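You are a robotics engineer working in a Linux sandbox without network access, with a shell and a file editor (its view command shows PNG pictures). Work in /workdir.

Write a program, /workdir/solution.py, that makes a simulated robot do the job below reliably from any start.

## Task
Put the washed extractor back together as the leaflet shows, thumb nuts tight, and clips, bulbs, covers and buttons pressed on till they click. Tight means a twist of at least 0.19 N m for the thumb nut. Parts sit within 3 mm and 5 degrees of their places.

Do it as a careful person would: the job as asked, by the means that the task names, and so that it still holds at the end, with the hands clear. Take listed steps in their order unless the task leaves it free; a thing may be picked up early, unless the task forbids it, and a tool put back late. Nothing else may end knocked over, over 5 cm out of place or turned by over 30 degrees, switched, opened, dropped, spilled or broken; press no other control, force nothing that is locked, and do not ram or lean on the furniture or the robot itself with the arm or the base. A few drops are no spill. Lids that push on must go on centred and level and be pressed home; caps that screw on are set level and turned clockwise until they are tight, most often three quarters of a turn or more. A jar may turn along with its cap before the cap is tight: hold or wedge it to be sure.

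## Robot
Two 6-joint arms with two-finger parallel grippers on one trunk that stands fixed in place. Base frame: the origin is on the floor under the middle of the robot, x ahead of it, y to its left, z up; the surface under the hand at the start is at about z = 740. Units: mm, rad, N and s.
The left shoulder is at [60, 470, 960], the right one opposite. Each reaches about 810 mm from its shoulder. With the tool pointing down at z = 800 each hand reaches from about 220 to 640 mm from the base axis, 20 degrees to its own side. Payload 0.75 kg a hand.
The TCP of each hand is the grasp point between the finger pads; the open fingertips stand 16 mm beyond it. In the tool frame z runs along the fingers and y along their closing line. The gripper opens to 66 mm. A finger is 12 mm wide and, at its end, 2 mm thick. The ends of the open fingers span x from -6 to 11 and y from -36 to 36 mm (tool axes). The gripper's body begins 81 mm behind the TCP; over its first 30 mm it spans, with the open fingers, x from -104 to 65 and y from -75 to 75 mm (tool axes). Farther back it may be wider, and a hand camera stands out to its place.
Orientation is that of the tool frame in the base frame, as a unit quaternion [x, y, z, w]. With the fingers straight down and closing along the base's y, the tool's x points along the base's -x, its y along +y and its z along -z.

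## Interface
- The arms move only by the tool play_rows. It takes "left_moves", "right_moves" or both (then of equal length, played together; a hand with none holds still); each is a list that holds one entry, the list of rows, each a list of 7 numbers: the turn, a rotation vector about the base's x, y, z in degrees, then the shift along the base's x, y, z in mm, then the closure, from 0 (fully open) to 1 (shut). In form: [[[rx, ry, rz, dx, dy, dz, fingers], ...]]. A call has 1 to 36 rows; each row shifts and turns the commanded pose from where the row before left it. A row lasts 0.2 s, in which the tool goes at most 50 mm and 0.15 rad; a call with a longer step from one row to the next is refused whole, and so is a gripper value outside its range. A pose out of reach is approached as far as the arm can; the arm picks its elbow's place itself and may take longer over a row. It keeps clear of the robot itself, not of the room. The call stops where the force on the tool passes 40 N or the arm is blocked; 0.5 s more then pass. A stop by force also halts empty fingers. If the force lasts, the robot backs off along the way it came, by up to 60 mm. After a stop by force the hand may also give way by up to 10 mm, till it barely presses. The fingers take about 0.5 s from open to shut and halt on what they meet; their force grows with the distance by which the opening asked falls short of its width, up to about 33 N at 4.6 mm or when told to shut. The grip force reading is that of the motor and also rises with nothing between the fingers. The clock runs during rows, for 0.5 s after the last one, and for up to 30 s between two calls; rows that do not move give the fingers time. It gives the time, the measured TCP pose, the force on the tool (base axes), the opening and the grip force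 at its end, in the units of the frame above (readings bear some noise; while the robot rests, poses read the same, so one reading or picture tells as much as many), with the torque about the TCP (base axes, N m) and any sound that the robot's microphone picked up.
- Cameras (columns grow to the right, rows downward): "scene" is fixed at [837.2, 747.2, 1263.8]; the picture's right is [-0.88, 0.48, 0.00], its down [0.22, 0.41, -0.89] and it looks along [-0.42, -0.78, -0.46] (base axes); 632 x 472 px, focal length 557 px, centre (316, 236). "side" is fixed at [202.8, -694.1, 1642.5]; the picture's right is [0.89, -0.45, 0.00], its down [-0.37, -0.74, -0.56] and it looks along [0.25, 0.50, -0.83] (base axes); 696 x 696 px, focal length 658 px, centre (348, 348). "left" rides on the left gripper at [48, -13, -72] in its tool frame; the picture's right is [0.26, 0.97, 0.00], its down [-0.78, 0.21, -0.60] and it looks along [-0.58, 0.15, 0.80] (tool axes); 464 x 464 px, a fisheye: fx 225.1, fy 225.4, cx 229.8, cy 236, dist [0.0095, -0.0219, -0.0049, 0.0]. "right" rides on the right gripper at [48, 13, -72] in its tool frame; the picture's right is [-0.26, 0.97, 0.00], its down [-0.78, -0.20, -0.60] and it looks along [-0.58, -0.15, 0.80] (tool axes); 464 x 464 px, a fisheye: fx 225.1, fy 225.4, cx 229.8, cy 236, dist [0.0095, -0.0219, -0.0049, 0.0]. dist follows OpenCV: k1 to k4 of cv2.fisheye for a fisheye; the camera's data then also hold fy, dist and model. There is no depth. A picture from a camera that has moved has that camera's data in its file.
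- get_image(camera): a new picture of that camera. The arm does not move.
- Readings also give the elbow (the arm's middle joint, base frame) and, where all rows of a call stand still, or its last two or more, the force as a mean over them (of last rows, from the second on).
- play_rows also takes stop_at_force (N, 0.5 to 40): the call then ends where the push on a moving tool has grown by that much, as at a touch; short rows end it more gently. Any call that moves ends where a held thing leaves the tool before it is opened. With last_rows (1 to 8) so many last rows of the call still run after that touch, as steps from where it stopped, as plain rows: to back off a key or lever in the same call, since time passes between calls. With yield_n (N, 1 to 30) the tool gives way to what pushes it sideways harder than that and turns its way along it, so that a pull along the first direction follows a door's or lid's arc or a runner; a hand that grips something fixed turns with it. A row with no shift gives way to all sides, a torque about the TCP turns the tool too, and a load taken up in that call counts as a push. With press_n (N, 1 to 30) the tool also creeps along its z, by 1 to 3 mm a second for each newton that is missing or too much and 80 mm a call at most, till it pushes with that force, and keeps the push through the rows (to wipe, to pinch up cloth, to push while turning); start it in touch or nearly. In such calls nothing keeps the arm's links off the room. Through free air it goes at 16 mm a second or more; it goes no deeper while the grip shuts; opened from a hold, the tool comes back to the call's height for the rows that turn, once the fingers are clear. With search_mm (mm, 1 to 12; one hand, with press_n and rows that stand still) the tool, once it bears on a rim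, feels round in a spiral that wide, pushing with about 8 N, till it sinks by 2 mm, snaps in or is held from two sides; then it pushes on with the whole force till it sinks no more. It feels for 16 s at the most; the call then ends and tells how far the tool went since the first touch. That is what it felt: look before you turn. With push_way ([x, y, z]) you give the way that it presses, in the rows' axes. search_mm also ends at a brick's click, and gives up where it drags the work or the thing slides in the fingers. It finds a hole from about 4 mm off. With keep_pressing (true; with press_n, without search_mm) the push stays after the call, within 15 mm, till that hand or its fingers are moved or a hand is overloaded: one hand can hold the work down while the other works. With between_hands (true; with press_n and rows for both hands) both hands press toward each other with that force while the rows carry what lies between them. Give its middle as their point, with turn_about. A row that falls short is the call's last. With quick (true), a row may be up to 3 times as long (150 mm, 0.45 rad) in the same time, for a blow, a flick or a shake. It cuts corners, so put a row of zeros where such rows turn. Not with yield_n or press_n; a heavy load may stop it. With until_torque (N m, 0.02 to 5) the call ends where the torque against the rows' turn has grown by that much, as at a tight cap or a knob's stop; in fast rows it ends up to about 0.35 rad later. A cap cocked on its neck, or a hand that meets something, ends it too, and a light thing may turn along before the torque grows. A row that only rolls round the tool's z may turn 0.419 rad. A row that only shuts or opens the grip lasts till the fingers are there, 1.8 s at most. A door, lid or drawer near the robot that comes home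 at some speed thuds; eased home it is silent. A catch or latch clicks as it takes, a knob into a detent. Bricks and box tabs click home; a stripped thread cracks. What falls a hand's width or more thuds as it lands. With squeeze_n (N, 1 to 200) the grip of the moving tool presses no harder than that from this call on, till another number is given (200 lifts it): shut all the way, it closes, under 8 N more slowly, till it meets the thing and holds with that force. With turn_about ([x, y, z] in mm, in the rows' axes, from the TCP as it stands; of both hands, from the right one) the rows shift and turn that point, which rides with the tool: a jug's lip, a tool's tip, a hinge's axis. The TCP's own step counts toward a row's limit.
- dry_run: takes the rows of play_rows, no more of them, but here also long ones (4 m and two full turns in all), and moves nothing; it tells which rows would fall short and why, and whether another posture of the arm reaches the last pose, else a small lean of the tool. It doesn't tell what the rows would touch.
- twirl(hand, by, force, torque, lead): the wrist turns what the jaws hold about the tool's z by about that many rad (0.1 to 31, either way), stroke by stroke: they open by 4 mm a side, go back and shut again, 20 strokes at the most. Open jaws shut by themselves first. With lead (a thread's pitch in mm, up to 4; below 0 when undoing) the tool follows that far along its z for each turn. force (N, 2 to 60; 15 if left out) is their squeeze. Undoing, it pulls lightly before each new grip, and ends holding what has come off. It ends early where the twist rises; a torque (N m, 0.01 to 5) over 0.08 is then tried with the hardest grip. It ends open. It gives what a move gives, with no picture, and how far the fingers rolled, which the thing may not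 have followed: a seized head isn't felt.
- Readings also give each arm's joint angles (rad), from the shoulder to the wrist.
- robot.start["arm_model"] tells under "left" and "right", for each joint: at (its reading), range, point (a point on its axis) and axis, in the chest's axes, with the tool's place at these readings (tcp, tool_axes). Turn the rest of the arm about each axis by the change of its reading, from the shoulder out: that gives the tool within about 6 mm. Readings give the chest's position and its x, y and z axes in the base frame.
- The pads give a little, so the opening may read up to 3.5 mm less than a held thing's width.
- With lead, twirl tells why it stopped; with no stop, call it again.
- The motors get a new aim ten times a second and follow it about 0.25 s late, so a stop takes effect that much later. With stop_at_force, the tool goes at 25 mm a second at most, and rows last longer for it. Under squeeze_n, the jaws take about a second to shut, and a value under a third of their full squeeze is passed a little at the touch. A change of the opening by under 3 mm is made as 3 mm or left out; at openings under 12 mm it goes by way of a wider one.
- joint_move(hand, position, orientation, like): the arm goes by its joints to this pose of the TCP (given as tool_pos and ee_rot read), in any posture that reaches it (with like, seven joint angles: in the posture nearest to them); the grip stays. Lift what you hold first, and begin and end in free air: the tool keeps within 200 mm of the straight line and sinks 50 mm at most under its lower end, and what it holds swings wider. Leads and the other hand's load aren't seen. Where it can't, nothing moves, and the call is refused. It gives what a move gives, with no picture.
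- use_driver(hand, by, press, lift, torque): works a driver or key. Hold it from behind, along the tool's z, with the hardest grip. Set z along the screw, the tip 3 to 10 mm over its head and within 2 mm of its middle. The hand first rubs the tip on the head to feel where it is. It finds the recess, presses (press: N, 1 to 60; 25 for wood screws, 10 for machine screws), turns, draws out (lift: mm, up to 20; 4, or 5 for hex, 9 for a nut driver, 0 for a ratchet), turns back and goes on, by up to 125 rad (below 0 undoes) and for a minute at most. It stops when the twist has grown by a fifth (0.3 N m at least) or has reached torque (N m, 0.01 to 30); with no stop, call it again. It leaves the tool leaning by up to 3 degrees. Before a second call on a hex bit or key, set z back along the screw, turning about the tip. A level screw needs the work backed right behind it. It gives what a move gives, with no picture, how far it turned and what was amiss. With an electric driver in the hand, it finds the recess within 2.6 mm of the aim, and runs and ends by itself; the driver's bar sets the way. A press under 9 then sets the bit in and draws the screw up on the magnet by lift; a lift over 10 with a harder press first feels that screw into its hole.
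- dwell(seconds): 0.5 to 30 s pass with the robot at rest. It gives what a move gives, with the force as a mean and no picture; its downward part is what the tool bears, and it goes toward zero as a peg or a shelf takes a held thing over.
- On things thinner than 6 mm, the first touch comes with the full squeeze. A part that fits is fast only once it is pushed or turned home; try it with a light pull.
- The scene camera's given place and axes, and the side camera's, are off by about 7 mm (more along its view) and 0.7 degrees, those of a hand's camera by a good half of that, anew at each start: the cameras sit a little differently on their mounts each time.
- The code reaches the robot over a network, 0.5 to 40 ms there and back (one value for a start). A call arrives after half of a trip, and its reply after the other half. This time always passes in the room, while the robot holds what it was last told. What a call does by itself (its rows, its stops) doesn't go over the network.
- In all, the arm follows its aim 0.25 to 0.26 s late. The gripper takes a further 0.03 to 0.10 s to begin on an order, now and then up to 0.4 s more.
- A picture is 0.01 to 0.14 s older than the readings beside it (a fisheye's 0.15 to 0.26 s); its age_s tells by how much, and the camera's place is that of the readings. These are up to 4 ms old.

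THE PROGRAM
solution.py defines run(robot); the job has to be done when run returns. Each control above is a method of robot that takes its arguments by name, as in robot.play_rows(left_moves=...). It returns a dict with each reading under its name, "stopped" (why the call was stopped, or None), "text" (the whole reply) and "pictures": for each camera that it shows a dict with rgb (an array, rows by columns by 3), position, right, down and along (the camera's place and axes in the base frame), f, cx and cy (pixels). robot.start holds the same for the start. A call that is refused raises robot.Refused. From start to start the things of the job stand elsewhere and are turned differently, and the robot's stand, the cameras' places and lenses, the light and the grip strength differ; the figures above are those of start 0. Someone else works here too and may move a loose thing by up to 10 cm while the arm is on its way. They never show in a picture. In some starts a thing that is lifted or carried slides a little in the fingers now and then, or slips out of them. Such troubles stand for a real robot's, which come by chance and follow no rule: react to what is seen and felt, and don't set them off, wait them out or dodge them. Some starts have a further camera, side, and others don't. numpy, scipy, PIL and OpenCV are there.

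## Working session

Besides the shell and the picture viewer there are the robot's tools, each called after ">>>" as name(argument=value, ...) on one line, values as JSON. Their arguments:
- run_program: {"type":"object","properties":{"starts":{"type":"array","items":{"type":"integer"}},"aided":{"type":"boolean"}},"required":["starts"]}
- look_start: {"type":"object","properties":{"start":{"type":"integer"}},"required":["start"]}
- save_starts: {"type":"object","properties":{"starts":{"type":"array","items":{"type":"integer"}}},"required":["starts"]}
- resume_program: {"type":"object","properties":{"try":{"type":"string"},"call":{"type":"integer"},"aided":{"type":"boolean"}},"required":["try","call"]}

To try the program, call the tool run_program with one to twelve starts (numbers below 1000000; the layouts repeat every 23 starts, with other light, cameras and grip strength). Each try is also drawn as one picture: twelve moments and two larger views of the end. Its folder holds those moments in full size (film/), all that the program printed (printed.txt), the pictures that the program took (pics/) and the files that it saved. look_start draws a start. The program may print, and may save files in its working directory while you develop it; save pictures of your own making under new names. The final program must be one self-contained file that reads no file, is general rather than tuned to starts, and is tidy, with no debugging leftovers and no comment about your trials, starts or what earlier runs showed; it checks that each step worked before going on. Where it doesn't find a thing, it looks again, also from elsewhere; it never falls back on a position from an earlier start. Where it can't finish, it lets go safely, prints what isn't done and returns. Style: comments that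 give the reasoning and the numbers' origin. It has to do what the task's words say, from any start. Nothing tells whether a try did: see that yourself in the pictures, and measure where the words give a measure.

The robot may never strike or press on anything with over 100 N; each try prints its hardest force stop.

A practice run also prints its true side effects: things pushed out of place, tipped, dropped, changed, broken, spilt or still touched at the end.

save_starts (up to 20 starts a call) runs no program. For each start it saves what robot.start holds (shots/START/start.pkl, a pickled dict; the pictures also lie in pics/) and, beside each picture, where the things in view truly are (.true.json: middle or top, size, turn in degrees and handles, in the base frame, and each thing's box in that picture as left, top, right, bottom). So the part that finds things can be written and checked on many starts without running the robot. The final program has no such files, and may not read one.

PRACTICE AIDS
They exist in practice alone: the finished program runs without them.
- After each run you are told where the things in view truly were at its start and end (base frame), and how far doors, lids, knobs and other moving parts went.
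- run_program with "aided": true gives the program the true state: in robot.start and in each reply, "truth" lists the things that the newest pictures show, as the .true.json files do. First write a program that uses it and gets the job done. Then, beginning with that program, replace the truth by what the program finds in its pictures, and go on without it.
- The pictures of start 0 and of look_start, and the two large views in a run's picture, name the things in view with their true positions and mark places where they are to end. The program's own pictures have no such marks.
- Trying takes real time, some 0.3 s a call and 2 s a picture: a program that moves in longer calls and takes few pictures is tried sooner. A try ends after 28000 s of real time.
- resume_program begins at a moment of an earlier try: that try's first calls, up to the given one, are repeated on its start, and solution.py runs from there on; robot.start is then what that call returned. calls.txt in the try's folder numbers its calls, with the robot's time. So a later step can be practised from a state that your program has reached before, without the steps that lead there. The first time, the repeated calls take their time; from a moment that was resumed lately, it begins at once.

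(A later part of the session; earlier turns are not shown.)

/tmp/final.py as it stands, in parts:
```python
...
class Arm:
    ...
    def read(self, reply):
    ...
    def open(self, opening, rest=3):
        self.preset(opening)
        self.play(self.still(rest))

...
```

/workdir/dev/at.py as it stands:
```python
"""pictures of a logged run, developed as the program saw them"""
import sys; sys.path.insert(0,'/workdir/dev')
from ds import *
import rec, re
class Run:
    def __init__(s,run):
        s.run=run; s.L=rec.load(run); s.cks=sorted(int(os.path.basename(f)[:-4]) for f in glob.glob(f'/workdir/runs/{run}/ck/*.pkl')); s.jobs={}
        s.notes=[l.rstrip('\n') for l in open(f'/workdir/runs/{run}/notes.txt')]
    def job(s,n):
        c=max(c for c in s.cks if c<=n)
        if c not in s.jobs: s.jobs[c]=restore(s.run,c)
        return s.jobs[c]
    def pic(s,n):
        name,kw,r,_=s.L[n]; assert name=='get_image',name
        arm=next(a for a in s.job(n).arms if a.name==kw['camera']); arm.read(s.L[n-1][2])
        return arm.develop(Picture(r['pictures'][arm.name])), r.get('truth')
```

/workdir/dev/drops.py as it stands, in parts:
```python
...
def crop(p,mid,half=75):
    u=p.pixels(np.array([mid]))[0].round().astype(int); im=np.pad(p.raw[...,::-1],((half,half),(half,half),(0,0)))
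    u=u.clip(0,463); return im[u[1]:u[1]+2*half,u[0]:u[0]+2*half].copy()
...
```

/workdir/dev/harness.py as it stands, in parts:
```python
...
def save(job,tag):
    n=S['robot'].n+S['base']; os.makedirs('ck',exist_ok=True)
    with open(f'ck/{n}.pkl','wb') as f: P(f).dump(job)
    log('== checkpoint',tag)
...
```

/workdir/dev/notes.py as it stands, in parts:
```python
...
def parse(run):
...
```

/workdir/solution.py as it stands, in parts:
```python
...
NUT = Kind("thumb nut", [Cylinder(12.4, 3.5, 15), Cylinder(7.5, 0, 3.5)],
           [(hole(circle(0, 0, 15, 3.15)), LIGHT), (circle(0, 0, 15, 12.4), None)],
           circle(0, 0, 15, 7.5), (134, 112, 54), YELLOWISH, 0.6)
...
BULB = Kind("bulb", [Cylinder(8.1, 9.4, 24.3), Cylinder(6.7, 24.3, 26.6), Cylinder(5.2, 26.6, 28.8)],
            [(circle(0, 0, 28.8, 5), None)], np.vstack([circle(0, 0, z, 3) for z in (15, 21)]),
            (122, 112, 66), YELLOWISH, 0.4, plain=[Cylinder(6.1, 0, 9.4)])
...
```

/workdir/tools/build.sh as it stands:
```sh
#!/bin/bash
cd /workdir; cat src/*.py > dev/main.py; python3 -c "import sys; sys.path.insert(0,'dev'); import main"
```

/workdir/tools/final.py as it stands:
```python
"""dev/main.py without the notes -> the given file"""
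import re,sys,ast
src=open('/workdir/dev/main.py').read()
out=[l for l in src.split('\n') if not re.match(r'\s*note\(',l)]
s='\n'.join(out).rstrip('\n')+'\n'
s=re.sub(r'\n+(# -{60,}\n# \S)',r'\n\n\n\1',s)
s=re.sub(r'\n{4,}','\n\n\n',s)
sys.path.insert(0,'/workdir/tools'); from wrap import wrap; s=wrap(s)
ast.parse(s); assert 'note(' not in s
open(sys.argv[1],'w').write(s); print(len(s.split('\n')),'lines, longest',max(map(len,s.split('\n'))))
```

```bash
cd /workdir; ls -d runs/029_* runs/030_* runs/031_* | sed 's#runs/##' | xargs -P 8 -n 1 timeout 500 python3 /tmp/dir.py 2>&1 | grep -v bulb | cut -c1-150 | head -50; nproc
```

```text
start186 789 thumb logged 0.90 | best 0.89 -127 other 0.57   43 joint 0.89 -127 | true yaw -38.0 tilt 90
start186 792 thumb logged 0.89 | best 0.86 -127 other 0.55   52 joint 0.86 -127 | true yaw -38.0 tilt 90
start186 807 thumb logged 0.62 | best 0.85  178 other 0.60   -2 joint 0.60   -2 | true yaw -91.0 tilt 90
start186 810 thumb logged 0.60 | best 0.83  178 other 0.57   -1 joint 0.57   -1 | true yaw -91.0 tilt 90
start186 813 thumb logged 0.63 | best 0.92  178 other 0.63   -1 joint 0.63   -1 | true yaw -91.0 tilt 90
start186 831 thumb logged 0.10 | best 0.94   -1 other 0.58 -174 joint 0.94   -1 | true yaw -91.0 tilt 90
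start186 843 thumb logged 0.59 | best 0.90    0 other 0.61  179 joint 0.61  179 | true yaw -91.0 tilt 90
start186 846 thumb logged 0.63 | best 0.93   -2 other 0.63  178 joint 0.63  178 | true yaw -91.0 tilt 90
start186 849 thumb logged 0.61 | best 0.90   -1 other 0.64  179 joint 0.64  179 | true yaw -91.0 tilt 90
start186 864 thumb logged 0.62 | best 0.92    0 other 0.60  179 joint 0.60  179 | true yaw -91.0 tilt 90
start186 867 thumb logged 0.59 | best 0.90   -2 other 0.62  178 joint 0.62  178 | true yaw -91.0 tilt 90
start186 883 thumb logged 0.16 | best 0.93    0 other 0.61  179 joint 0.61  179 | true yaw -91.0 tilt 90
Traceback (most recent call last):
  File "/tmp/dir.py", line 8, in <module>
    n=int(m[1]); k=KINDS[m[2]]; p,tr=R.pic(n); sc=R.job(n).scene
                                     ~~~~~^^^
  File "/workdir/dev/at.py", line 14, in pic
    name,kw,r,_=s.L[n]; assert name=='get_image',name
                ~~~^^^
IndexError: list index out of range
start186 901 thumb logged 0.69 | best 0.95   -1 other 0.68  179 joint 0.68  179 | true yaw -91.0 tilt 90
start186 904 thumb logged 0.42 | best 0.90    0 other 0.39  168 joint 0.88    0 | true yaw -91.0 tilt 90
start186 907 thumb logged 0.48 | best 0.93    0 other 0.48  179 joint 0.48  179 | true yaw -91.0 tilt 90
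start186 923 thumb logged 0.95 | best 0.40  139 other 0.42  -39 joint 0.40  139 | true yaw 164.0 tilt 180
start186 926 thumb logged 0.91 | best 0.42  -11 other 0.35 -168 joint 0.35 -168 | true yaw 164.0 tilt 180
2
```

```bash
cd /workdir; grep -h -o "the [a-z ]* \(slipped out\|has come off its stud\|isn't in its seat\)" runs/0[12][4-9]_*/printed.txt runs/02[0-3]_*/printed.txt runs/03*/printed.txt 2>/dev/null | sort | uniq -c | sort -rn; ls -d runs/0[12][4-9]_* runs/02[0-3]_* runs/03* | wc -l; bash tools/build.sh && python3 tools/final.py solution.py && python3 tools/unused.py solution.py; diff data/final_032.py solution.py; python3 -c "import ast;ast.parse(open('solution.py').read())"; awk 'length>120' solution.py | wc -l
```

```text
      2 the thumb nut slipped out
      1 the bulb slipped out
121
2834 lines, longest 120
602c602,603
<     log units; period: the turn after which it looks the same, 0 if it is round."""
---
>     log units; period: the turn after which it looks the same, 0 if it is round; flank: points for
>     its colour when it lies on its side, as an upright face takes on the tint of the tray."""
604,605c605,607
<     def __init__(self, name, solids, marks, face, colour, tone, contrast, period=0.0, plain=()):
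<         self.name, self.solids, self.marks, self.face = name, [*solids, *plain], marks, face[:, :3]
---
>     def __init__(self, name, solids, marks, face, colour, tone, contrast, period=0.0, plain=(), flank=None):
>         self.name, self.solids, self.marks = name, [*solids, *plain], marks
>         self.face, self.flank = face[:, :3], (face if flank is None else flank)[:, :3]
653c655
<         spots = apply(T, self.face)
---
>         spots = apply(T, self.flank if is_lying(T) else self.face)
686,687c688,689
<            [(hole(circle(0, 0, 15, 3.15)), LIGHT), (circle(0, 0, 15, 12.4), None)],
<            circle(0, 0, 15, 7.5), (134, 112, 54), YELLOWISH, 0.6)
---
>            [(hole(circle(0, 0, 15, 3.15)), LIGHT), (circle(0, 0, 15, 12.4), None)], circle(0, 0, 15, 7.5),
>            (134, 112, 54), YELLOWISH, 0.6, flank=circle(0, 0, 8, 8))
712a715
>         self.surety = 0.0  # the best merit with which a hand over it has seen it where it is now
2129a2133,2138
>         # From afar, a lying part may fit best the wrong way round, with a merit of up to 0.77.
>         # So only a better sighting than those before it counts as proof that it points the other way.
>         stayed = norm(seen.middle - part.middle) < 25  # two postures' readings may differ by 15 mm
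>         if stayed and seen.pose[:3, 2] @ part.pose[:3, 2] < -0.5 and seen.merit < min(part.surety, 0.8):
>             seen.pose = shifted(part.pose, seen.middle - part.middle)
>         part.surety = max(seen.merit, stayed * part.surety)
0
```

```bash
cd /workdir; cat dev/notes.py | head -30; ls data | head -50; ls runs/029_start186 | head; grep -l -r "SETBACK" runs/029_start186 2>/dev/null | head -3
```

```text
import re,glob,numpy as np
def parse(run):
    out=[]
    for l in open(f'/workdir/runs/{run}/notes.txt'):
        m=re.match(r'(\d+) t(\d+) +(\S+) +(\S+)(.*)',l)
        if not m: continue
        rest=m[5]; name=re.split(r' \w+=',rest+' x=')[0].strip(); d=dict(n=int(m[1]),t=int(m[2]),arm=m[3],tag=m[4],name=name,line=l.strip(),run=run)
        for k,v in re.findall(r'(\w+)=(\[[^\]]*\]|\S+)',rest):
            try: d[k]=np.array([float(x) for x in re.split('[ ,]+',v.strip('[]'))]) if v[0]=='[' else float(v)
            except: d[k]=v
        out.append(d)
    return out
def runs(p): return sorted((g.split('/')[-2] for g in glob.glob(f'/workdir/runs/{p}*/notes.txt')),key=lambda r:int(r.split('start')[1]))
014_start12
014_start13
014_start14
014_start15
014_start16
014_start17
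014_start18
014_start19
014_start20
014_start21
014_start22
014_start31
det_charcoal.pkl
det_grease.pkl
det_guard.pkl
det_lamp.pkl
final_032.py
guards.pkl
held.pkl
index
safety_021.py
scenes
calls.txt
ck
film
film.png
log.pkl
notes.txt
o
pics
printed.txt
solution.py
runs/029_start186/notes.txt
```

```bash
cd /workdir; ls runs/*/notes.txt | wc -l; grep -H "SETBACK" runs/0{14,15,16,17,20,21,22,23,24,28,29}_*/notes.txt | grep -i "slipped\|come off\|isn't in its" | sed 's#runs/##; s#/notes.txt##' | cut -c1-120
```

```text
112
014_start14:493 t762 - SETBACK  why=the bulb slipped out
016_start59:457 t653 - SETBACK  why=the thumb nut slipped out
016_start59:1433 t1997 - SETBACK  why=the grease filter slipped out
016_start60:106 t158 - SETBACK  why=the impeller slipped out
016_start66:748 t1017 - SETBACK  why=the thumb nut slipped out
017_start80:425 t625 - SETBACK  why=the thumb nut slipped out
017_start84:148 t208 - SETBACK  why=the thumb nut slipped out
023_start113:121 t183 - SETBACK  why=the impeller slipped out
023_start113:368 t570 - SETBACK  why=the thumb nut slipped out
023_start113:982 t1462 - SETBACK  why=the clip slipped out
023_start113:1241 t1861 - SETBACK  why=the grease cup slipped out
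023_start113:1348 t2000 - SETBACK  why=the yellow button slipped out
023_start114:475 t694 - SETBACK  why=the guard slipped out
023_start114:812 t1212 - SETBACK  why=the thumb nut slipped out
023_start114:1129 t1711 - SETBACK  why=the grease filter slipped out
023_start114:1323 t2006 - SETBACK  why=the bulb slipped out
023_start115:1014 t1544 - SETBACK  why=the charcoal filter slipped out
023_start115:1496 t2296 - SETBACK  why=the bulb slipped out
023_start115:1695 t2583 - SETBACK  why=the green button slipped out
023_start117:798 t1146 - SETBACK  why=the bulb slipped out
023_start119:505 t729 - SETBACK  why=the guard slipped out
023_start119:1291 t1907 - SETBACK  why=the grease filter slipped out
023_start119:1404 t2038 - SETBACK  why=the clip slipped out
023_start119:1659 t2418 - SETBACK  why=the lamp cover slipped out
023_start121:143 t202 - SETBACK  why=the thumb nut slipped out
023_start121:694 t1061 - SETBACK  why=the green button slipped out
023_start121:1103 t1635 - SETBACK  why=the charcoal filter slipped out
023_start121:1487 t2128 - SETBACK  why=the lamp cover slipped out
023_start123:303 t487 - SETBACK  why=the guard slipped out
023_start123:686 t1138 - SETBACK  why=the charcoal filter slipped out
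023_start123:964 t1466 - SETBACK  why=the clip slipped out
023_start123:1087 t1628 - SETBACK  why=the bulb slipped out
023_start123:1401 t2236 - SETBACK  why=the lamp cover slipped out
023_start124:497 t719 - SETBACK  why=the guard slipped out
023_start124:758 t1129 - SETBACK  why=the lamp cover slipped out
023_start124:893 t1324 - SETBACK  why=the thumb nut has come off its stud
023_start124:1256 t1864 - SETBACK  why=the clip slipped out
023_start124:1474 t2198 - SETBACK  why=the grease cup slipped out
023_start124:1572 t2317 - SETBACK  why=the green button slipped out
023_start125:493 t698 - SETBACK  why=the guard slipped out
023_start125:886 t1290 - SETBACK  why=the clip slipped out
023_start125:1326 t1898 - SETBACK  why=the grease filter slipped out
023_start125:1578 t2246 - SETBACK  why=the lamp cover slipped out
023_start125:1866 t2656 - SETBACK  why=the grease cup slipped out
023_start125:1923 t2734 - SETBACK  why=the grease cup slipped out
023_start125:1995 t2822 - SETBACK  why=the red button slipped out
023_start127:107 t162 - SETBACK  why=the impeller slipped out
023_start127:191 t293 - SETBACK  why=the thumb nut slipped out
023_start127:300 t425 - SETBACK  why=the thumb nut slipped out
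023_start127:352 t516 - SETBACK  why=the thumb nut slipped out
023_start127:427 t619 - SETBACK  why=the thumb nut slipped out
023_start127:1232 t1768 - SETBACK  why=the bulb slipped out
023_start127:1367 t1977 - SETBACK  why=the lamp cover slipped out
023_start127:1722 t2484 - SETBACK  why=the red button slipped out
023_start131:185 t274 - SETBACK  why=the thumb nut has come off its stud
023_start131:1451 t2112 - SETBACK  why=the clip slipped out
023_start131:1531 t2218 - SETBACK  why=the bulb slipped out
023_start135:490 t671 - SETBACK  why=the guard slipped out
023_start135:529 t736 - SETBACK  why=the guard slipped out
023_start135:584 t807 - SETBACK  why=the thumb nut slipped out
023_start135:870 t1222 - SETBACK  why=the lamp cover slipped out
023_start135:1385 t1957 - SETBACK  why=the grease filter slipped out
023_start135:1575 t2205 - SETBACK  why=the bulb slipped out
023_start135:1772 t2486 - SETBACK  why=the green button slipped out
023_start135:2322 t3384 - SETBACK  why=the yellow button slipped out
024_start140:104 t157 - SETBACK  why=the impeller slipped out
024_start140:138 t212 - SETBACK  why=the impeller slipped out
024_start140:192 t271 - SETBACK  why=the thumb nut slipped out
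024_start154:874 t1224 - SETBACK  why=the thumb nut slipped out
028_start179:125 t189 - SETBACK  why=the impeller slipped out
029_start186:774 t1104 - SETBACK  why=the thumb nut slipped out
029_start194:497 t700 - SETBACK  why=the guard slipped out
029_start200:927 t1256 - SETBACK  why=the thumb nut slipped outgrep: runs/021_*/notes.txt: No such file or directory
```

```bash
cd /workdir; cp solution.py data/final_033.py; rm -rf src_bak_033; cp -r src src_bak_033; python3 -c "
import importlib.util as u
s=u.spec_from_file_location('s','solution.py'); m=u.module_from_spec(s); s.loader.exec_module(m); print(m.NUT.flank.shape, m.BULB.flank.shape)"; df -h /workdir | tail -1
```

```text
(16, 3) (32, 3)
/dev/vda        252G   39G   44G  47% /
```

>>> run_program(starts=[218,219,220,221,222,223,224,225,226,227,228,229])

```text
start 218: the program ran to its end; ended at 2359 s after 1659 calls; force stops 0; side effects: none; picture: runs/033_start218/film.png
truly, at the start (base frame, mm): countertop extractor middle [472.0, 65.0, 773.0], turned -87.0 degrees; fan impeller middle [364.0, 447.0, 758.0], turned 101.0 degrees; fan guard middle [402.0, -327.0, 754.0], turned -89.0 degrees; charcoal filter middle [570.0, 450.0, 755.0], turned -90.0 degrees; grease filter middle [570.0, 335.0, 755.0], turned -90.0 degrees; charcoal filter middle [583.0, -212.0, 755.0], turned -89.0 degrees; grease filter middle [585.0, -327.0, 755.0], turned -89.0 degrees; grease cup middle [478.0, 603.0, 756.0], turned 57.0 degrees; thumb nut middle [470.0, 360.0, 751.0], turned -90.0 degrees; thumb nut middle [458.0, -228.0, 751.0], turned -99.0 degrees; thumb nut middle [267.0, -207.0, 747.0], turned -61.0 degrees; filter clip middle [304.0, 221.0, 749.0], turned -166.0 degrees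; plug-in bulb middle [490.0, 455.0, 752.0], turned 137.0 degrees; lamp cover middle [320.0, 345.0, 761.0], turned 27.0 degrees; filter clip middle [305.0, -56.0, 749.0], turned -58.0 degrees; plug-in bulb middle [298.0, 113.0, 748.0], turned 112.0 degrees
truly, at the end (base frame, mm): countertop extractor middle [473.0, 66.0, 773.0], turned -87.0 degrees; fan impeller middle [505.0, 68.0, 770.0], turned 129.0 degrees; fan guard middle [505.0, 69.0, 802.0], turned -87.0 degrees; charcoal filter middle [501.0, 187.0, 771.0], turned -87.0 degrees; grease filter middle [500.0, 188.0, 796.0], turned -87.0 degrees; charcoal filter middle [512.0, -50.0, 771.0], turned -87.0 degrees; grease filter middle [511.0, -51.0, 796.0], turned -87.0 degrees; grease cup middle [395.0, -1.0, 790.0], turned -87.0 degrees; thumb nut middle [505.0, 68.0, 781.0], turned -143.0 degrees; thumb nut middle [440.0, 65.0, 803.0], turned -65.0 degrees; thumb nut middle [570.0, 71.0, 803.0], turned -25.0 degrees; filter clip middle [435.0, 185.0, 802.0], turned -178.0 degrees; plug-in bulb middle [383.0, 210.0, 807.0], turned -8.0 degrees; lamp cover middle [383.0, 210.0, 810.0], turned 14.0 degrees; filter clip middle [446.0, -55.0, 802.0], turned -70.0 degrees; plug-in bulb middle [398.0, -85.0, 807.0], turned 28.0 degrees
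trying again: the guard slipped out
trying again: the charcoal filter has moved
the extractor is together

start 219: the program ran to its end; ended at 2426 s after 1752 calls; force stops 0; side effects: none; picture: runs/033_start219/film.png
truly, at the start (base frame, mm): countertop extractor middle [516.0, 6.0, 773.0], turned -93.0 degrees; fan impeller middle [398.0, 395.0, 758.0], turned -89.0 degrees; fan guard middle [437.0, -372.0, 754.0], turned -90.0 degrees; charcoal filter middle [616.0, 398.0, 755.0], turned -89.0 degrees; grease filter middle [617.0, 283.0, 755.0], turned -89.0 degrees; charcoal filter middle [620.0, -260.0, 755.0], turned -90.0 degrees; grease filter middle [591.0, -368.0, 755.0], turned -73.0 degrees; grease cup middle [508.0, 406.0, 760.0], turned -89.0 degrees; thumb nut middle [509.0, 330.0, 751.0], turned -37.0 degrees; thumb nut middle [520.0, -285.0, 751.0], turned -90.0 degrees; thumb nut middle [346.0, -167.0, 747.0], turned 63.0 degrees; filter clip middle [518.0, 248.0, 753.0], turned -89.0 degrees; plug-in bulb middle [639.0, 504.0, 748.0], turned 4.0 degrees; lamp cover middle [460.0, 506.0, 757.0], turned 103.0 degrees; filter clip middle [765.0, -390.0, 749.0], turned -25.0 degrees; plug-in bulb middle [325.0, -400.0, 748.0], turned 43.0 degrees
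truly, at the end (base frame, mm): countertop extractor middle [510.0, 8.0, 773.0], turned -90.0 degrees; fan impeller middle [542.0, 8.0, 770.0], turned 2.0 degrees; fan guard middle [542.0, 9.0, 802.0], turned 90.0 degrees; charcoal filter middle [540.0, 129.0, 771.0], turned -90.0 degrees; grease filter middle [540.0, 126.0, 796.0], turned -90.0 degrees; charcoal filter middle [540.0, -113.0, 771.0], turned -90.0 degrees; grease filter middle [540.0, -111.0, 796.0], turned -90.0 degrees; grease cup middle [424.0, -52.0, 790.0], turned -90.0 degrees; thumb nut middle [542.0, 8.0, 781.0], turned -44.0 degrees; thumb nut middle [477.0, 8.0, 803.0], turned -129.0 degrees; thumb nut middle [607.0, 8.0, 803.0], turned 53.0 degrees; filter clip middle [477.0, 128.0, 802.0], turned -104.0 degrees; plug-in bulb middle [427.0, 156.0, 807.0], turned -33.0 degrees; lamp cover middle [427.0, 156.0, 810.0], turned 58.0 degrees; filter clip middle [476.0, -112.0, 802.0], turned -40.0 degrees; plug-in bulb middle [426.0, -140.0, 807.0], turned 35.0 degrees
trying again: the impeller has moved
trying again: the bulb has moved
the extractor is together

start 220: the program ran to its end; ended at 2329 s after 1709 calls; force stops 0; side effects: none; picture: runs/033_start220/film.png
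truly, at the start (base frame, mm): countertop extractor middle [512.0, 60.0, 773.0], turned -90.0 degrees; fan impeller middle [402.0, 450.0, 758.0], turned -90.0 degrees; fan guard middle [437.0, -322.0, 754.0], turned -90.0 degrees; charcoal filter middle [620.0, 450.0, 755.0], turned -90.0 degrees; grease filter middle [620.0, 335.0, 755.0], turned -90.0 degrees; charcoal filter middle [620.0, -210.0, 755.0], turned -90.0 degrees; grease filter middle [620.0, -325.0, 755.0], turned -90.0 degrees; grease cup middle [624.0, 568.0, 756.0], turned -38.0 degrees; thumb nut middle [520.0, 360.0, 751.0], turned -90.0 degrees; thumb nut middle [499.0, -231.0, 751.0], turned 14.0 degrees; thumb nut middle [352.0, -58.0, 747.0], turned -8.0 degrees; filter clip middle [419.0, 336.0, 753.0], turned 155.0 degrees; plug-in bulb middle [659.0, 175.0, 748.0], turned 153.0 degrees; lamp cover middle [505.0, 575.0, 757.0], turned -93.0 degrees; filter clip middle [520.0, -182.0, 753.0], turned -90.0 degrees; plug-in bulb middle [335.0, -118.0, 748.0], turned 53.0 degrees
truly, at the end (base frame, mm): countertop extractor middle [508.0, 61.0, 773.0], turned -88.0 degrees; fan impeller middle [541.0, 61.0, 770.0], turned -72.0 degrees; fan guard middle [540.0, 63.0, 802.0], turned -88.0 degrees; charcoal filter middle [535.0, 180.0, 771.0], turned -88.0 degrees; grease filter middle [535.0, 180.0, 796.0], turned -88.0 degrees; charcoal filter middle [542.0, -58.0, 771.0], turned -88.0 degrees; grease filter middle [542.0, -58.0, 796.0], turned -88.0 degrees; grease cup middle [425.0, -2.0, 790.0], turned -88.0 degrees; thumb nut middle [475.0, 60.0, 803.0], turned -147.0 degrees; thumb nut middle [605.0, 63.0, 803.0], turned 22.0 degrees; thumb nut middle [540.0, 62.0, 781.0],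 turned -14.0 degrees; filter clip middle [472.0, 180.0, 802.0], turned 124.0 degrees; plug-in bulb middle [421.0, 206.0, 807.0], turned -51.0 degrees; lamp cover middle [421.0, 206.0, 810.0], turned -149.0 degrees; filter clip middle [479.0, -60.0, 802.0], turned -74.0 degrees; plug-in bulb middle [430.0, -90.0, 807.0], turned 126.0 degrees
trying again: the guard isn't where it was
the extractor is together

start 221: the program ran to its end; ended at 2150 s after 1468 calls; force stops 0; side effects: none; picture: runs/033_start221/film.png
truly, at the start (base frame, mm): countertop extractor middle [470.0, -97.0, 773.0], turned -89.0 degrees; fan impeller middle [342.0, 276.0, 758.0], turned -78.0 degrees; fan guard middle [396.0, -490.0, 754.0], turned -89.0 degrees; charcoal filter middle [555.0, 321.0, 755.0], turned -78.0 degrees; grease filter middle [579.0, 209.0, 755.0], turned -78.0 degrees; charcoal filter middle [576.0, -373.0, 755.0], turned -89.0 degrees; grease filter middle [579.0, -488.0, 755.0], turned -89.0 degrees; grease cup middle [418.0, 446.0, 756.0], turned 106.0 degrees; thumb nut middle [482.0, 252.0, 751.0], turned -177.0 degrees; thumb nut middle [423.0, -389.0, 751.0], turned -119.0 degrees; thumb nut middle [314.0, -244.0, 747.0], turned -14.0 degrees; filter clip middle [301.0, -164.0, 749.0], turned -18.0 degrees; plug-in bulb middle [367.0, 379.0, 748.0], turned -11.0 degrees; lamp cover middle [358.0, 128.0, 761.0], turned -78.0 degrees; filter clip middle [476.0, -348.0, 753.0], turned -89.0 degrees; plug-in bulb middle [642.0, -165.0, 748.0], turned -176.0 degrees
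truly, at the end (base frame, mm): countertop extractor middle [463.0, -106.0, 773.0], turned -90.0 degrees; fan impeller middle [495.0, -107.0, 770.0], turned -121.0 degrees; fan guard middle [496.0, -106.0, 802.0], turned -90.0 degrees; charcoal filter middle [494.0, 13.0, 771.0], turned -90.0 degrees; grease filter middle [494.0, 12.0, 796.0], turned -90.0 degrees; charcoal filter middle [493.0, -225.0, 771.0], turned -90.0 degrees; grease filter middle [493.0, -225.0, 796.0], turned -90.0 degrees; grease cup middle [378.0, -166.0, 790.0], turned -90.0 degrees; thumb nut middle [560.0, -106.0, 803.0], turned 57.0 degrees; thumb nut middle [495.0, -106.0, 781.0], turned -174.0 degrees; thumb nut middle [430.0, -106.0, 803.0], turned -40.0 degrees; filter clip middle [429.0, -226.0, 802.0], turned -33.0 degrees; plug-in bulb middle [381.0, 43.0, 807.0], turned -47.0 degrees; lamp cover middle [381.0, 43.0, 810.0], turned -77.0 degrees; filter clip middle [431.0, 14.0, 802.0], turned -43.0 degrees; plug-in bulb middle [379.0, -253.0, 807.0], turned -10.0 degrees
trying again: the thumb nut slipped out
the extractor is together

start 222: the program ran to its end; ended at 2363 s after 1723 calls; force stops 2, the hardest at 53 N; side effects: none; picture: runs/033_start222/film.png
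truly, at the start (base frame, mm): countertop extractor middle [462.0, -40.0, 773.0], turned -90.0 degrees; fan impeller middle [375.0, 352.0, 758.0], turned 57.0 degrees; fan guard middle [375.0, -424.0, 754.0], turned -92.0 degrees; charcoal filter middle [570.0, 350.0, 755.0], turned -90.0 degrees; grease filter middle [570.0, 235.0, 755.0], turned -90.0 degrees; charcoal filter middle [562.0, -318.0, 755.0], turned -92.0 degrees; grease filter middle [558.0, -433.0, 755.0], turned -92.0 degrees; grease cup middle [428.0, 480.0, 756.0], turned -173.0 degrees; thumb nut middle [470.0, 260.0, 751.0], turned -90.0 degrees; thumb nut middle [461.0, -340.0, 751.0], turned -92.0 degrees; thumb nut middle [310.0, -186.0, 747.0], turned 99.0 degrees; filter clip middle [299.0, -67.0, 749.0], turned 35.0 degrees; plug-in bulb middle [298.0, 121.0, 748.0], turned -136.0 degrees; lamp cover middle [278.0, 59.0, 757.0], turned -99.0 degrees; filter clip middle [441.0, -272.0, 753.0], turned -130.0 degrees; plug-in bulb middle [612.0, -104.0, 748.0], turned -109.0 degrees
truly, at the end (base frame, mm): countertop extractor middle [455.0, -45.0, 773.0], turned -92.0 degrees; fan impeller middle [486.0, -46.0, 770.0], turned -94.0 degrees; fan guard middle [487.0, -45.0, 802.0], turned 88.0 degrees; charcoal filter middle [489.0, 73.0, 771.0], turned -92.0 degrees; grease filter middle [489.0, 73.0, 796.0], turned -92.0 degrees; charcoal filter middle [481.0, -165.0, 771.0], turned -92.0 degrees; grease filter middle [481.0, -164.0, 796.0], turned -92.0 degrees; grease cup middle [368.0, -103.0, 790.0], turned -92.0 degrees; thumb nut middle [422.0, -44.0, 803.0], turned 167.0 degrees; thumb nut middle [487.0, -46.0, 781.0], turned -90.0 degrees; thumb nut middle [552.0, -48.0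, 803.0], turned 160.0 degrees; filter clip middle [426.0, 76.0, 802.0], turned -70.0 degrees; plug-in bulb middle [377.0, 106.0, 807.0], turned -10.0 degrees; lamp cover middle [377.0, 106.0, 810.0], turned -88.0 degrees; filter clip middle [418.0, -164.0, 802.0], turned 4.0 degrees; plug-in bulb middle [367.0, -190.0, 807.0], turned 31.0 degrees
trying again: the guard doesn't go in
trying again: the guard isn't where it was
trying again: no good grip on the bulb
the extractor is together

start 223: the program ran to its end; ended at 2632 s after 1929 calls; force stops 0; side effects: none; picture: runs/033_start223/film.png
truly, at the start (base frame, mm): countertop extractor middle [512.0, 10.0, 773.0], turned -90.0 degrees; fan impeller middle [402.0, 400.0, 758.0], turned -90.0 degrees; fan guard middle [437.0, -372.0, 754.0], turned -90.0 degrees; charcoal filter middle [535.0, 411.0, 755.0], turned -93.0 degrees; grease filter middle [620.0, 285.0, 755.0], turned -90.0 degrees; charcoal filter middle [642.0, -263.0, 755.0], turned -2.0 degrees; grease filter middle [620.0, -375.0, 755.0], turned -90.0 degrees; grease cup middle [498.0, 542.0, 756.0], turned -48.0 degrees; thumb nut middle [520.0, 310.0, 751.0], turned -90.0 degrees; thumb nut middle [531.0, -264.0, 751.0], turned -147.0 degrees; thumb nut middle [415.0, -277.0, 751.0], turned -96.0 degrees; filter clip middle [427.0, 520.0, 749.0], turned -60.0 degrees; plug-in bulb middle [312.0, 275.0, 748.0], turned 169.0 degrees; lamp cover middle [387.0, 252.0, 761.0], turned -90.0 degrees; filter clip middle [333.0, -148.0, 749.0], turned -8.0 degrees; plug-in bulb middle [392.0, -476.0, 748.0], turned -88.0 degrees
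truly, at the end (base frame, mm): countertop extractor middle [509.0, 3.0, 773.0], turned -94.0 degrees; fan impeller middle [541.0, 0.0, 770.0], turned -39.0 degrees; fan guard middle [541.0, 1.0, 802.0], turned 86.0 degrees; charcoal filter middle [549.0, 121.0, 771.0], turned -94.0 degrees; grease filter middle [549.0, 119.0, 796.0], turned -94.0 degrees; charcoal filter middle [532.0, -119.0, 771.0], turned -94.0 degrees; grease filter middle [532.0, -118.0, 796.0], turned -94.0 degrees; grease cup middle [421.0, -52.0, 790.0], turned -94.0 degrees; thumb nut middle [541.0, 1.0, 781.0], turned 77.0 degrees; thumb nut middle [476.0, 5.0, 803.0], turned -153.0 degrees; thumb nut middle [606.0, -4.0, 803.0], turned 102.0 degrees; filter clip middle [485.0, 125.0, 802.0], turned -123.0 degrees; plug-in bulb middle [437.0, 156.0, 807.0], turned -84.0 degrees; lamp cover middle [437.0, 156.0, 810.0], turned -79.0 degrees; filter clip middle [468.0, -115.0, 802.0], turned 2.0 degrees; plug-in bulb middle [417.0, -139.0, 807.0], turned 47.0 degrees
trying again: no good grip on the charcoal filter
the extractor is together

start 224: the program ran to its end; ended at 2323 s after 1671 calls; force stops 0; side effects: none; picture: runs/033_start224/film.png
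truly, at the start (base frame, mm): countertop extractor middle [535.0, -148.0, 773.0], turned -87.0 degrees; fan impeller middle [435.0, 244.0, 758.0], turned -10.0 degrees; fan guard middle [437.0, -522.0, 754.0], turned -90.0 degrees; charcoal filter middle [620.0, 250.0, 755.0], turned -90.0 degrees; grease filter middle [620.0, 135.0, 755.0], turned -90.0 degrees; charcoal filter middle [620.0, -410.0, 755.0], turned -90.0 degrees; grease filter middle [620.0, -525.0, 755.0], turned -90.0 degrees; grease cup middle [654.0, 367.0, 756.0], turned 28.0 degrees; thumb nut middle [473.0, 158.0, 751.0], turned 8.0 degrees; thumb nut middle [489.0, -430.0, 751.0], turned 50.0 degrees; thumb nut middle [326.0, -515.0, 747.0], turned 15.0 degrees; filter clip middle [322.0, -88.0, 749.0], turned -50.0 degrees; plug-in bulb middle [391.0, 151.0, 752.0], turned -120.0 degrees; lamp cover middle [412.0, 101.0, 761.0], turned -15.0 degrees; filter clip middle [520.0, -382.0, 753.0], turned -90.0 degrees; plug-in bulb middle [715.0, -365.0, 748.0], turned -49.0 degrees
truly, at the end (base frame, mm): countertop extractor middle [527.0, -152.0, 773.0], turned -87.0 degrees; fan impeller middle [559.0, -150.0, 770.0], turned -67.0 degrees; fan guard middle [560.0, -149.0, 802.0], turned -87.0 degrees; charcoal filter middle [551.0, -29.0, 771.0], turned -87.0 degrees; grease filter middle [551.0, -30.0, 796.0], turned -87.0 degrees; charcoal filter middle [565.0, -269.0, 771.0], turned -87.0 degrees; grease filter middle [565.0, -268.0, 796.0], turned -87.0 degrees; grease cup middle [446.0, -216.0, 790.0], turned -87.0 degrees; thumb nut middle [624.0, -146.0, 803.0], turned 172.0 degrees; thumb nut middle [559.0, -150.0, 781.0], turned 60.0 degrees; thumb nut middle [494.0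, -154.0, 803.0], turned -21.0 degrees; filter clip middle [488.0, -34.0, 802.0], turned 2.0 degrees; plug-in bulb middle [436.0, -9.0, 807.0], turned -6.0 degrees; lamp cover middle [436.0, -9.0, 810.0], turned 48.0 degrees; filter clip middle [501.0, -273.0, 802.0], turned -72.0 degrees; plug-in bulb middle [453.0, -304.0, 807.0], turned 63.0 degrees
trying again: the bulb has moved
the extractor is together

start 225: the program ran to its end; ended at 2015 s after 1407 calls; force stops 0; side effects: none; picture: runs/033_start225/film.png
truly, at the start (base frame, mm): countertop extractor middle [471.0, -96.0, 773.0], turned -93.0 degrees; fan impeller middle [352.0, 300.0, 758.0], turned -90.0 degrees; fan guard middle [398.0, -500.0, 754.0], turned -90.0 degrees; charcoal filter middle [570.0, 300.0, 755.0], turned -90.0 degrees; grease filter middle [570.0, 185.0, 755.0], turned -90.0 degrees; charcoal filter middle [581.0, -387.0, 755.0], turned -90.0 degrees; grease filter middle [582.0, -502.0, 755.0], turned -90.0 degrees; grease cup middle [494.0, 414.0, 756.0], turned -39.0 degrees; thumb nut middle [487.0, 236.0, 751.0], turned -99.0 degrees; thumb nut middle [481.0, -413.0, 751.0], turned -90.0 degrees; thumb nut middle [379.0, -374.0, 751.0], turned -52.0 degrees; filter clip middle [444.0, 157.0, 753.0], turned -105.0 degrees; plug-in bulb middle [308.0, 12.0, 748.0], turned -81.0 degrees; lamp cover middle [327.0, 188.0, 761.0], turned -65.0 degrees; filter clip middle [289.0, -274.0, 749.0], turned 118.0 degrees; plug-in bulb middle [303.0, -177.0, 748.0], turned 113.0 degrees
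truly, at the end (base frame, mm): countertop extractor middle [473.0, -91.0, 773.0], turned -93.0 degrees; fan impeller middle [505.0, -93.0, 770.0], turned -137.0 degrees; fan guard middle [506.0, -92.0, 802.0], turned -93.0 degrees; charcoal filter middle [511.0, 26.0, 771.0], turned -92.0 degrees; grease filter middle [511.0, 27.0, 796.0], turned -93.0 degrees; charcoal filter middle [500.0, -211.0, 771.0], turned -92.0 degrees; grease filter middle [501.0, -211.0, 796.0], turned -93.0 degrees; grease cup middle [389.0, -147.0, 790.0], turned -92.0 degrees; thumb nut middle [570.0, -95.0, 803.0], turned -173.0 degrees; thumb nut middle [505.0, -92.0, 781.0], turned -85.0 degrees; thumb nut middle [440.0, -90.0, 803.0], turned -99.0 degrees; filter clip middle [446.0, 30.0, 802.0], turned -122.0 degrees; plug-in bulb middle [397.0, 61.0, 807.0], turned 85.0 degrees; lamp cover middle [397.0, 61.0, 810.0], turned -67.0 degrees; filter clip middle [435.0, -209.0, 802.0], turned 100.0 degrees; plug-in bulb middle [384.0, -235.0, 807.0], turned 8.0 degrees
the extractor is together

start 226: the program ran to its end; ended at 2363 s after 1642 calls; force stops 1, the hardest at 41 N; side effects: none; picture: runs/033_start226/film.png
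truly, at the start (base frame, mm): countertop extractor middle [469.0, -150.0, 773.0], turned -92.0 degrees; fan impeller middle [349.0, 232.0, 758.0], turned -88.0 degrees; fan guard middle [387.0, -522.0, 754.0], turned -90.0 degrees; charcoal filter middle [567.0, 238.0, 755.0], turned -88.0 degrees; grease filter middle [570.0, 123.0, 755.0], turned -88.0 degrees; charcoal filter middle [570.0, -410.0, 755.0], turned -90.0 degrees; grease filter middle [570.0, -525.0, 755.0], turned -90.0 degrees; grease cup middle [385.0, 136.0, 760.0], turned 176.0 degrees; thumb nut middle [469.0, 146.0, 751.0], turned -88.0 degrees; thumb nut middle [481.0, -421.0, 751.0], turned -168.0 degrees; thumb nut middle [272.0, -432.0, 747.0], turned -138.0 degrees; filter clip middle [372.0, 76.0, 753.0], turned -126.0 degrees; plug-in bulb middle [289.0, -239.0, 748.0], turned -3.0 degrees; lamp cover middle [301.0, -84.0, 757.0], turned 9.0 degrees; filter clip middle [307.0, -377.0, 753.0], turned 163.0 degrees; plug-in bulb middle [440.0, -640.0, 748.0], turned -47.0 degrees
truly, at the end (base frame, mm): countertop extractor middle [463.0, -152.0, 773.0], turned -94.0 degrees; fan impeller middle [494.0, -155.0, 770.0], turned -123.0 degrees; fan guard middle [495.0, -154.0, 802.0], turned -94.0 degrees; charcoal filter middle [484.0, -273.0, 771.0], turned 86.0 degrees; grease filter middle [502.0, -36.0, 796.0], turned -94.0 degrees; charcoal filter middle [502.0, -35.0, 771.0], turned -94.0 degrees; grease filter middle [484.0, -273.0, 796.0], turned -94.0 degrees; grease cup middle [374.0, -206.0, 790.0], turned -94.0 degrees; thumb nut middle [559.0, -159.0, 803.0], turned -28.0 degrees; thumb nut middle [495.0, -155.0, 781.0], turned -152.0 degrees; thumb nut middle [430.0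, -150.0, 803.0], turned 174.0 degrees; filter clip middle [439.0, -30.0, 802.0], turned -116.0 degrees; plug-in bulb middle [369.0, -294.0, 807.0], turned 71.0 degrees; lamp cover middle [391.0, 1.0, 810.0], turned 38.0 degrees; filter clip middle [421.0, -270.0, 802.0], turned -172.0 degrees; plug-in bulb middle [391.0, 1.0, 807.0], turned 65.0 degrees
trying again: the charcoal filter isn't where it was
trying again: no good grip on the green button
trying again: the green button isn't in its seat
the extractor is together

start 227: the program ran to its end; ended at 2491 s after 1856 calls; force stops 0; side effects: none; picture: runs/033_start227/film.png
truly, at the start (base frame, mm): countertop extractor middle [544.0, -50.0, 773.0], turned -91.0 degrees; fan impeller middle [507.0, 463.0, 754.0], turned 8.0 degrees; fan guard middle [437.0, -422.0, 754.0], turned -90.0 degrees; charcoal filter middle [620.0, 350.0, 755.0], turned -90.0 degrees; grease filter middle [620.0, 235.0, 755.0], turned -90.0 degrees; charcoal filter middle [620.0, -310.0, 755.0], turned -90.0 degrees; grease filter middle [620.0, -425.0, 755.0], turned -90.0 degrees; grease cup middle [639.0, 459.0, 756.0], turned 21.0 degrees; thumb nut middle [514.0, 320.0, 751.0], turned 135.0 degrees; thumb nut middle [520.0, -335.0, 751.0], turned -90.0 degrees; thumb nut middle [314.0, -285.0, 747.0], turned -132.0 degrees; filter clip middle [357.0, 330.0, 753.0], turned -51.0 degrees; plug-in bulb middle [320.0, 278.0, 748.0], turned 40.0 degrees; lamp cover middle [361.0, 92.0, 757.0], turned 133.0 degrees; filter clip middle [438.0, -334.0, 753.0], turned -100.0 degrees; plug-in bulb middle [345.0, -186.0, 748.0], turned 166.0 degrees
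truly, at the end (base frame, mm): countertop extractor middle [539.0, -60.0, 773.0], turned -95.0 degrees; fan impeller middle [571.0, -63.0, 770.0], turned -100.0 degrees; fan guard middle [571.0, -62.0, 802.0], turned 84.0 degrees; charcoal filter middle [581.0, 58.0, 771.0], turned -95.0 degrees; grease filter middle [580.0, 55.0, 796.0], turned -95.0 degrees; charcoal filter middle [558.0, -183.0, 771.0], turned 85.0 degrees; grease filter middle [558.0, -181.0, 796.0], turned -95.0 degrees; grease cup middle [448.0, -112.0, 790.0], turned -95.0 degrees; thumb nut middle [635.0, -69.0, 803.0], turned -159.0 degrees; thumb nut middle [571.0, -63.0, 781.0], turned -140.0 degrees; thumb nut middle [506.0, -57.0, 803.0], turned 62.0 degrees; filter clip middle [517.0, 63.0, 802.0], turned -102.0 degrees; plug-in bulb middle [470.0, 95.0, 807.0], turned -60.0 degrees; lamp cover middle [470.0, 95.0, 810.0], turned 119.0 degrees; filter clip middle [494.0, -176.0, 802.0], turned -75.0 degrees; plug-in bulb middle [442.0, -199.0, 807.0], turned 3.0 degrees
trying again: the thumb nut slipped out
the extractor is together

start 228: the program ran to its end; ended at 2016 s after 1411 calls; force stops 0; side effects: none; picture: runs/033_start228/film.png
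truly, at the start (base frame, mm): countertop extractor middle [476.0, -101.0, 773.0], turned -92.0 degrees; fan impeller middle [342.0, 298.0, 758.0], turned -90.0 degrees; fan guard middle [390.0, -514.0, 754.0], turned -89.0 degrees; charcoal filter middle [560.0, 296.0, 755.0], turned -90.0 degrees; grease filter middle [559.0, 181.0, 755.0], turned -90.0 degrees; charcoal filter middle [572.0, -400.0, 755.0], turned -89.0 degrees; grease filter middle [550.0, -513.0, 755.0], turned -81.0 degrees; grease cup middle [507.0, 428.0, 756.0], turned -2.0 degrees; thumb nut middle [425.0, 211.0, 751.0], turned 124.0 degrees; thumb nut middle [455.0, -420.0, 751.0], turned 66.0 degrees; thumb nut middle [301.0, -278.0, 747.0], turned 69.0 degrees; filter clip middle [425.0, 152.0, 753.0], turned 95.0 degrees; plug-in bulb middle [473.0, 336.0, 752.0], turned 73.0 degrees; lamp cover middle [351.0, 198.0, 761.0], turned 175.0 degrees; filter clip middle [629.0, -215.0, 749.0], turned 69.0 degrees; plug-in bulb middle [316.0, -172.0, 748.0], turned -61.0 degrees
truly, at the end (base frame, mm): countertop extractor middle [479.0, -101.0, 773.0], turned -91.0 degrees; fan impeller middle [510.0, -102.0, 770.0], turned 164.0 degrees; fan guard middle [511.0, -101.0, 802.0], turned -91.0 degrees; charcoal filter middle [515.0, 17.0, 771.0], turned -91.0 degrees; grease filter middle [514.0, 19.0, 796.0], turned -91.0 degrees; charcoal filter middle [509.0, -222.0, 771.0], turned -91.0 degrees; grease filter middle [507.0, -220.0, 796.0], turned -92.0 degrees; grease cup middle [396.0, -160.0, 790.0], turned -91.0 degrees; thumb nut middle [576.0, -103.0, 803.0], turned 5.0 degrees; thumb nut middle [511.0, -102.0, 781.0], turned 70.0 degrees; thumb nut middle [446.0, -100.0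, 803.0], turned -6.0 degrees; filter clip middle [449.0, 20.0, 802.0], turned 50.0 degrees; plug-in bulb middle [399.0, 49.0, 807.0], turned -31.0 degrees; lamp cover middle [399.0, 49.0, 810.0], turned 174.0 degrees; filter clip middle [443.0, -220.0, 802.0], turned 98.0 degrees; plug-in bulb middle [392.0, -247.0, 807.0], turned 19.0 degrees
the extractor is together

start 229: the program ran to its end; ended at 2272 s after 1578 calls; force stops 1, the hardest at 40 N; side effects: none; picture: runs/033_start229/film.png
truly, at the start (base frame, mm): countertop extractor middle [545.0, -141.0, 773.0], turned -88.0 degrees; fan impeller middle [446.0, 257.0, 758.0], turned -96.0 degrees; fan guard middle [493.0, -551.0, 754.0], turned -89.0 degrees; charcoal filter middle [670.0, 250.0, 755.0], turned -90.0 degrees; grease filter middle [670.0, 135.0, 755.0], turned -90.0 degrees; charcoal filter middle [673.0, -435.0, 755.0], turned -89.0 degrees; grease filter middle [676.0, -550.0, 755.0], turned -89.0 degrees; grease cup middle [566.0, 281.0, 760.0], turned -22.0 degrees; thumb nut middle [564.0, 130.0, 751.0], turned -136.0 degrees; thumb nut middle [537.0, -442.0, 751.0], turned -23.0 degrees; thumb nut middle [380.0, -475.0, 747.0], turned 127.0 degrees; filter clip middle [660.0, 356.0, 749.0], turned -130.0 degrees; plug-in bulb middle [533.0, 341.0, 748.0], turned -55.0 degrees; lamp cover middle [424.0, 101.0, 761.0], turned -122.0 degrees; filter clip middle [582.0, -402.0, 753.0], turned 0.0 degrees; plug-in bulb middle [704.0, -176.0, 748.0], turned 43.0 degrees
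truly, at the end (base frame, mm): countertop extractor middle [542.0, -152.0, 773.0], turned -92.0 degrees; fan impeller middle [574.0, -154.0, 770.0], turned 4.0 degrees; fan guard middle [575.0, -154.0, 802.0], turned -93.0 degrees; charcoal filter middle [577.0, -32.0, 771.0], turned -92.0 degrees; grease filter middle [577.0, -34.0, 796.0], turned -92.0 degrees; charcoal filter middle [568.0, -273.0, 771.0], turned -92.0 degrees; grease filter middle [568.0, -272.0, 796.0], turned -92.0 degrees; grease cup middle [455.0, -209.0, 790.0], turned -92.0 degrees; thumb nut middle [639.0, -156.0, 803.0], turned 77.0 degrees; thumb nut middle [574.0, -154.0, 781.0], turned 9.0 degrees; thumb nut middle [509.0, -151.0, 803.0], turned 99.0 degrees; filter clip middle [513.0, -31.0, 802.0], turned -177.0 degrees; plug-in bulb middle [465.0, -2.0, 807.0], turned 14.0 degrees; lamp cover middle [465.0, -2.0, 810.0], turned -139.0 degrees; filter clip middle [505.0, -271.0, 802.0], turned 89.0 degrees; plug-in bulb middle [454.0, -297.0, 807.0], turned 38.0 degrees
the extractor is together
```

```bash
cd /workdir; python3 - <<'E'
from PIL import Image, ImageDraw
import glob, numpy as np, cv2
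ims=[]
for n in range(218,230):
    f=sorted(glob.glob(f'runs/033_start{n}/film/11_*.png'))[0]
    im=Image.open(f).convert('RGB'); a=np.array(im).astype(int)
    hsv=cv2.cvtColor(np.array(im),cv2.COLOR_RGB2HSV)
    g=(hsv[...,0]>45)&(hsv[...,0]<75)&(hsv[...,1]>110)&(hsv[...,2]>50)
    ys,xs=np.nonzero(g); cx,cy=(int(np.median(xs)),int(np.median(ys))) if len(xs) else (320,200)
    c=im.crop((cx-110,cy-60,cx+50,cy+60)).resize((480,360),Image.LANCZOS); ImageDraw.Draw(c).text((5,5),str(n),fill=(255,0,255)); ims.append(c)
M=Image.new('RGB',(480*4,360*3))
for i,im in enumerate(ims): M.paste(im,((i%4)*480,(i//4)*360))
M.save('v/end0.png')
E
```

```text
(no output)
```

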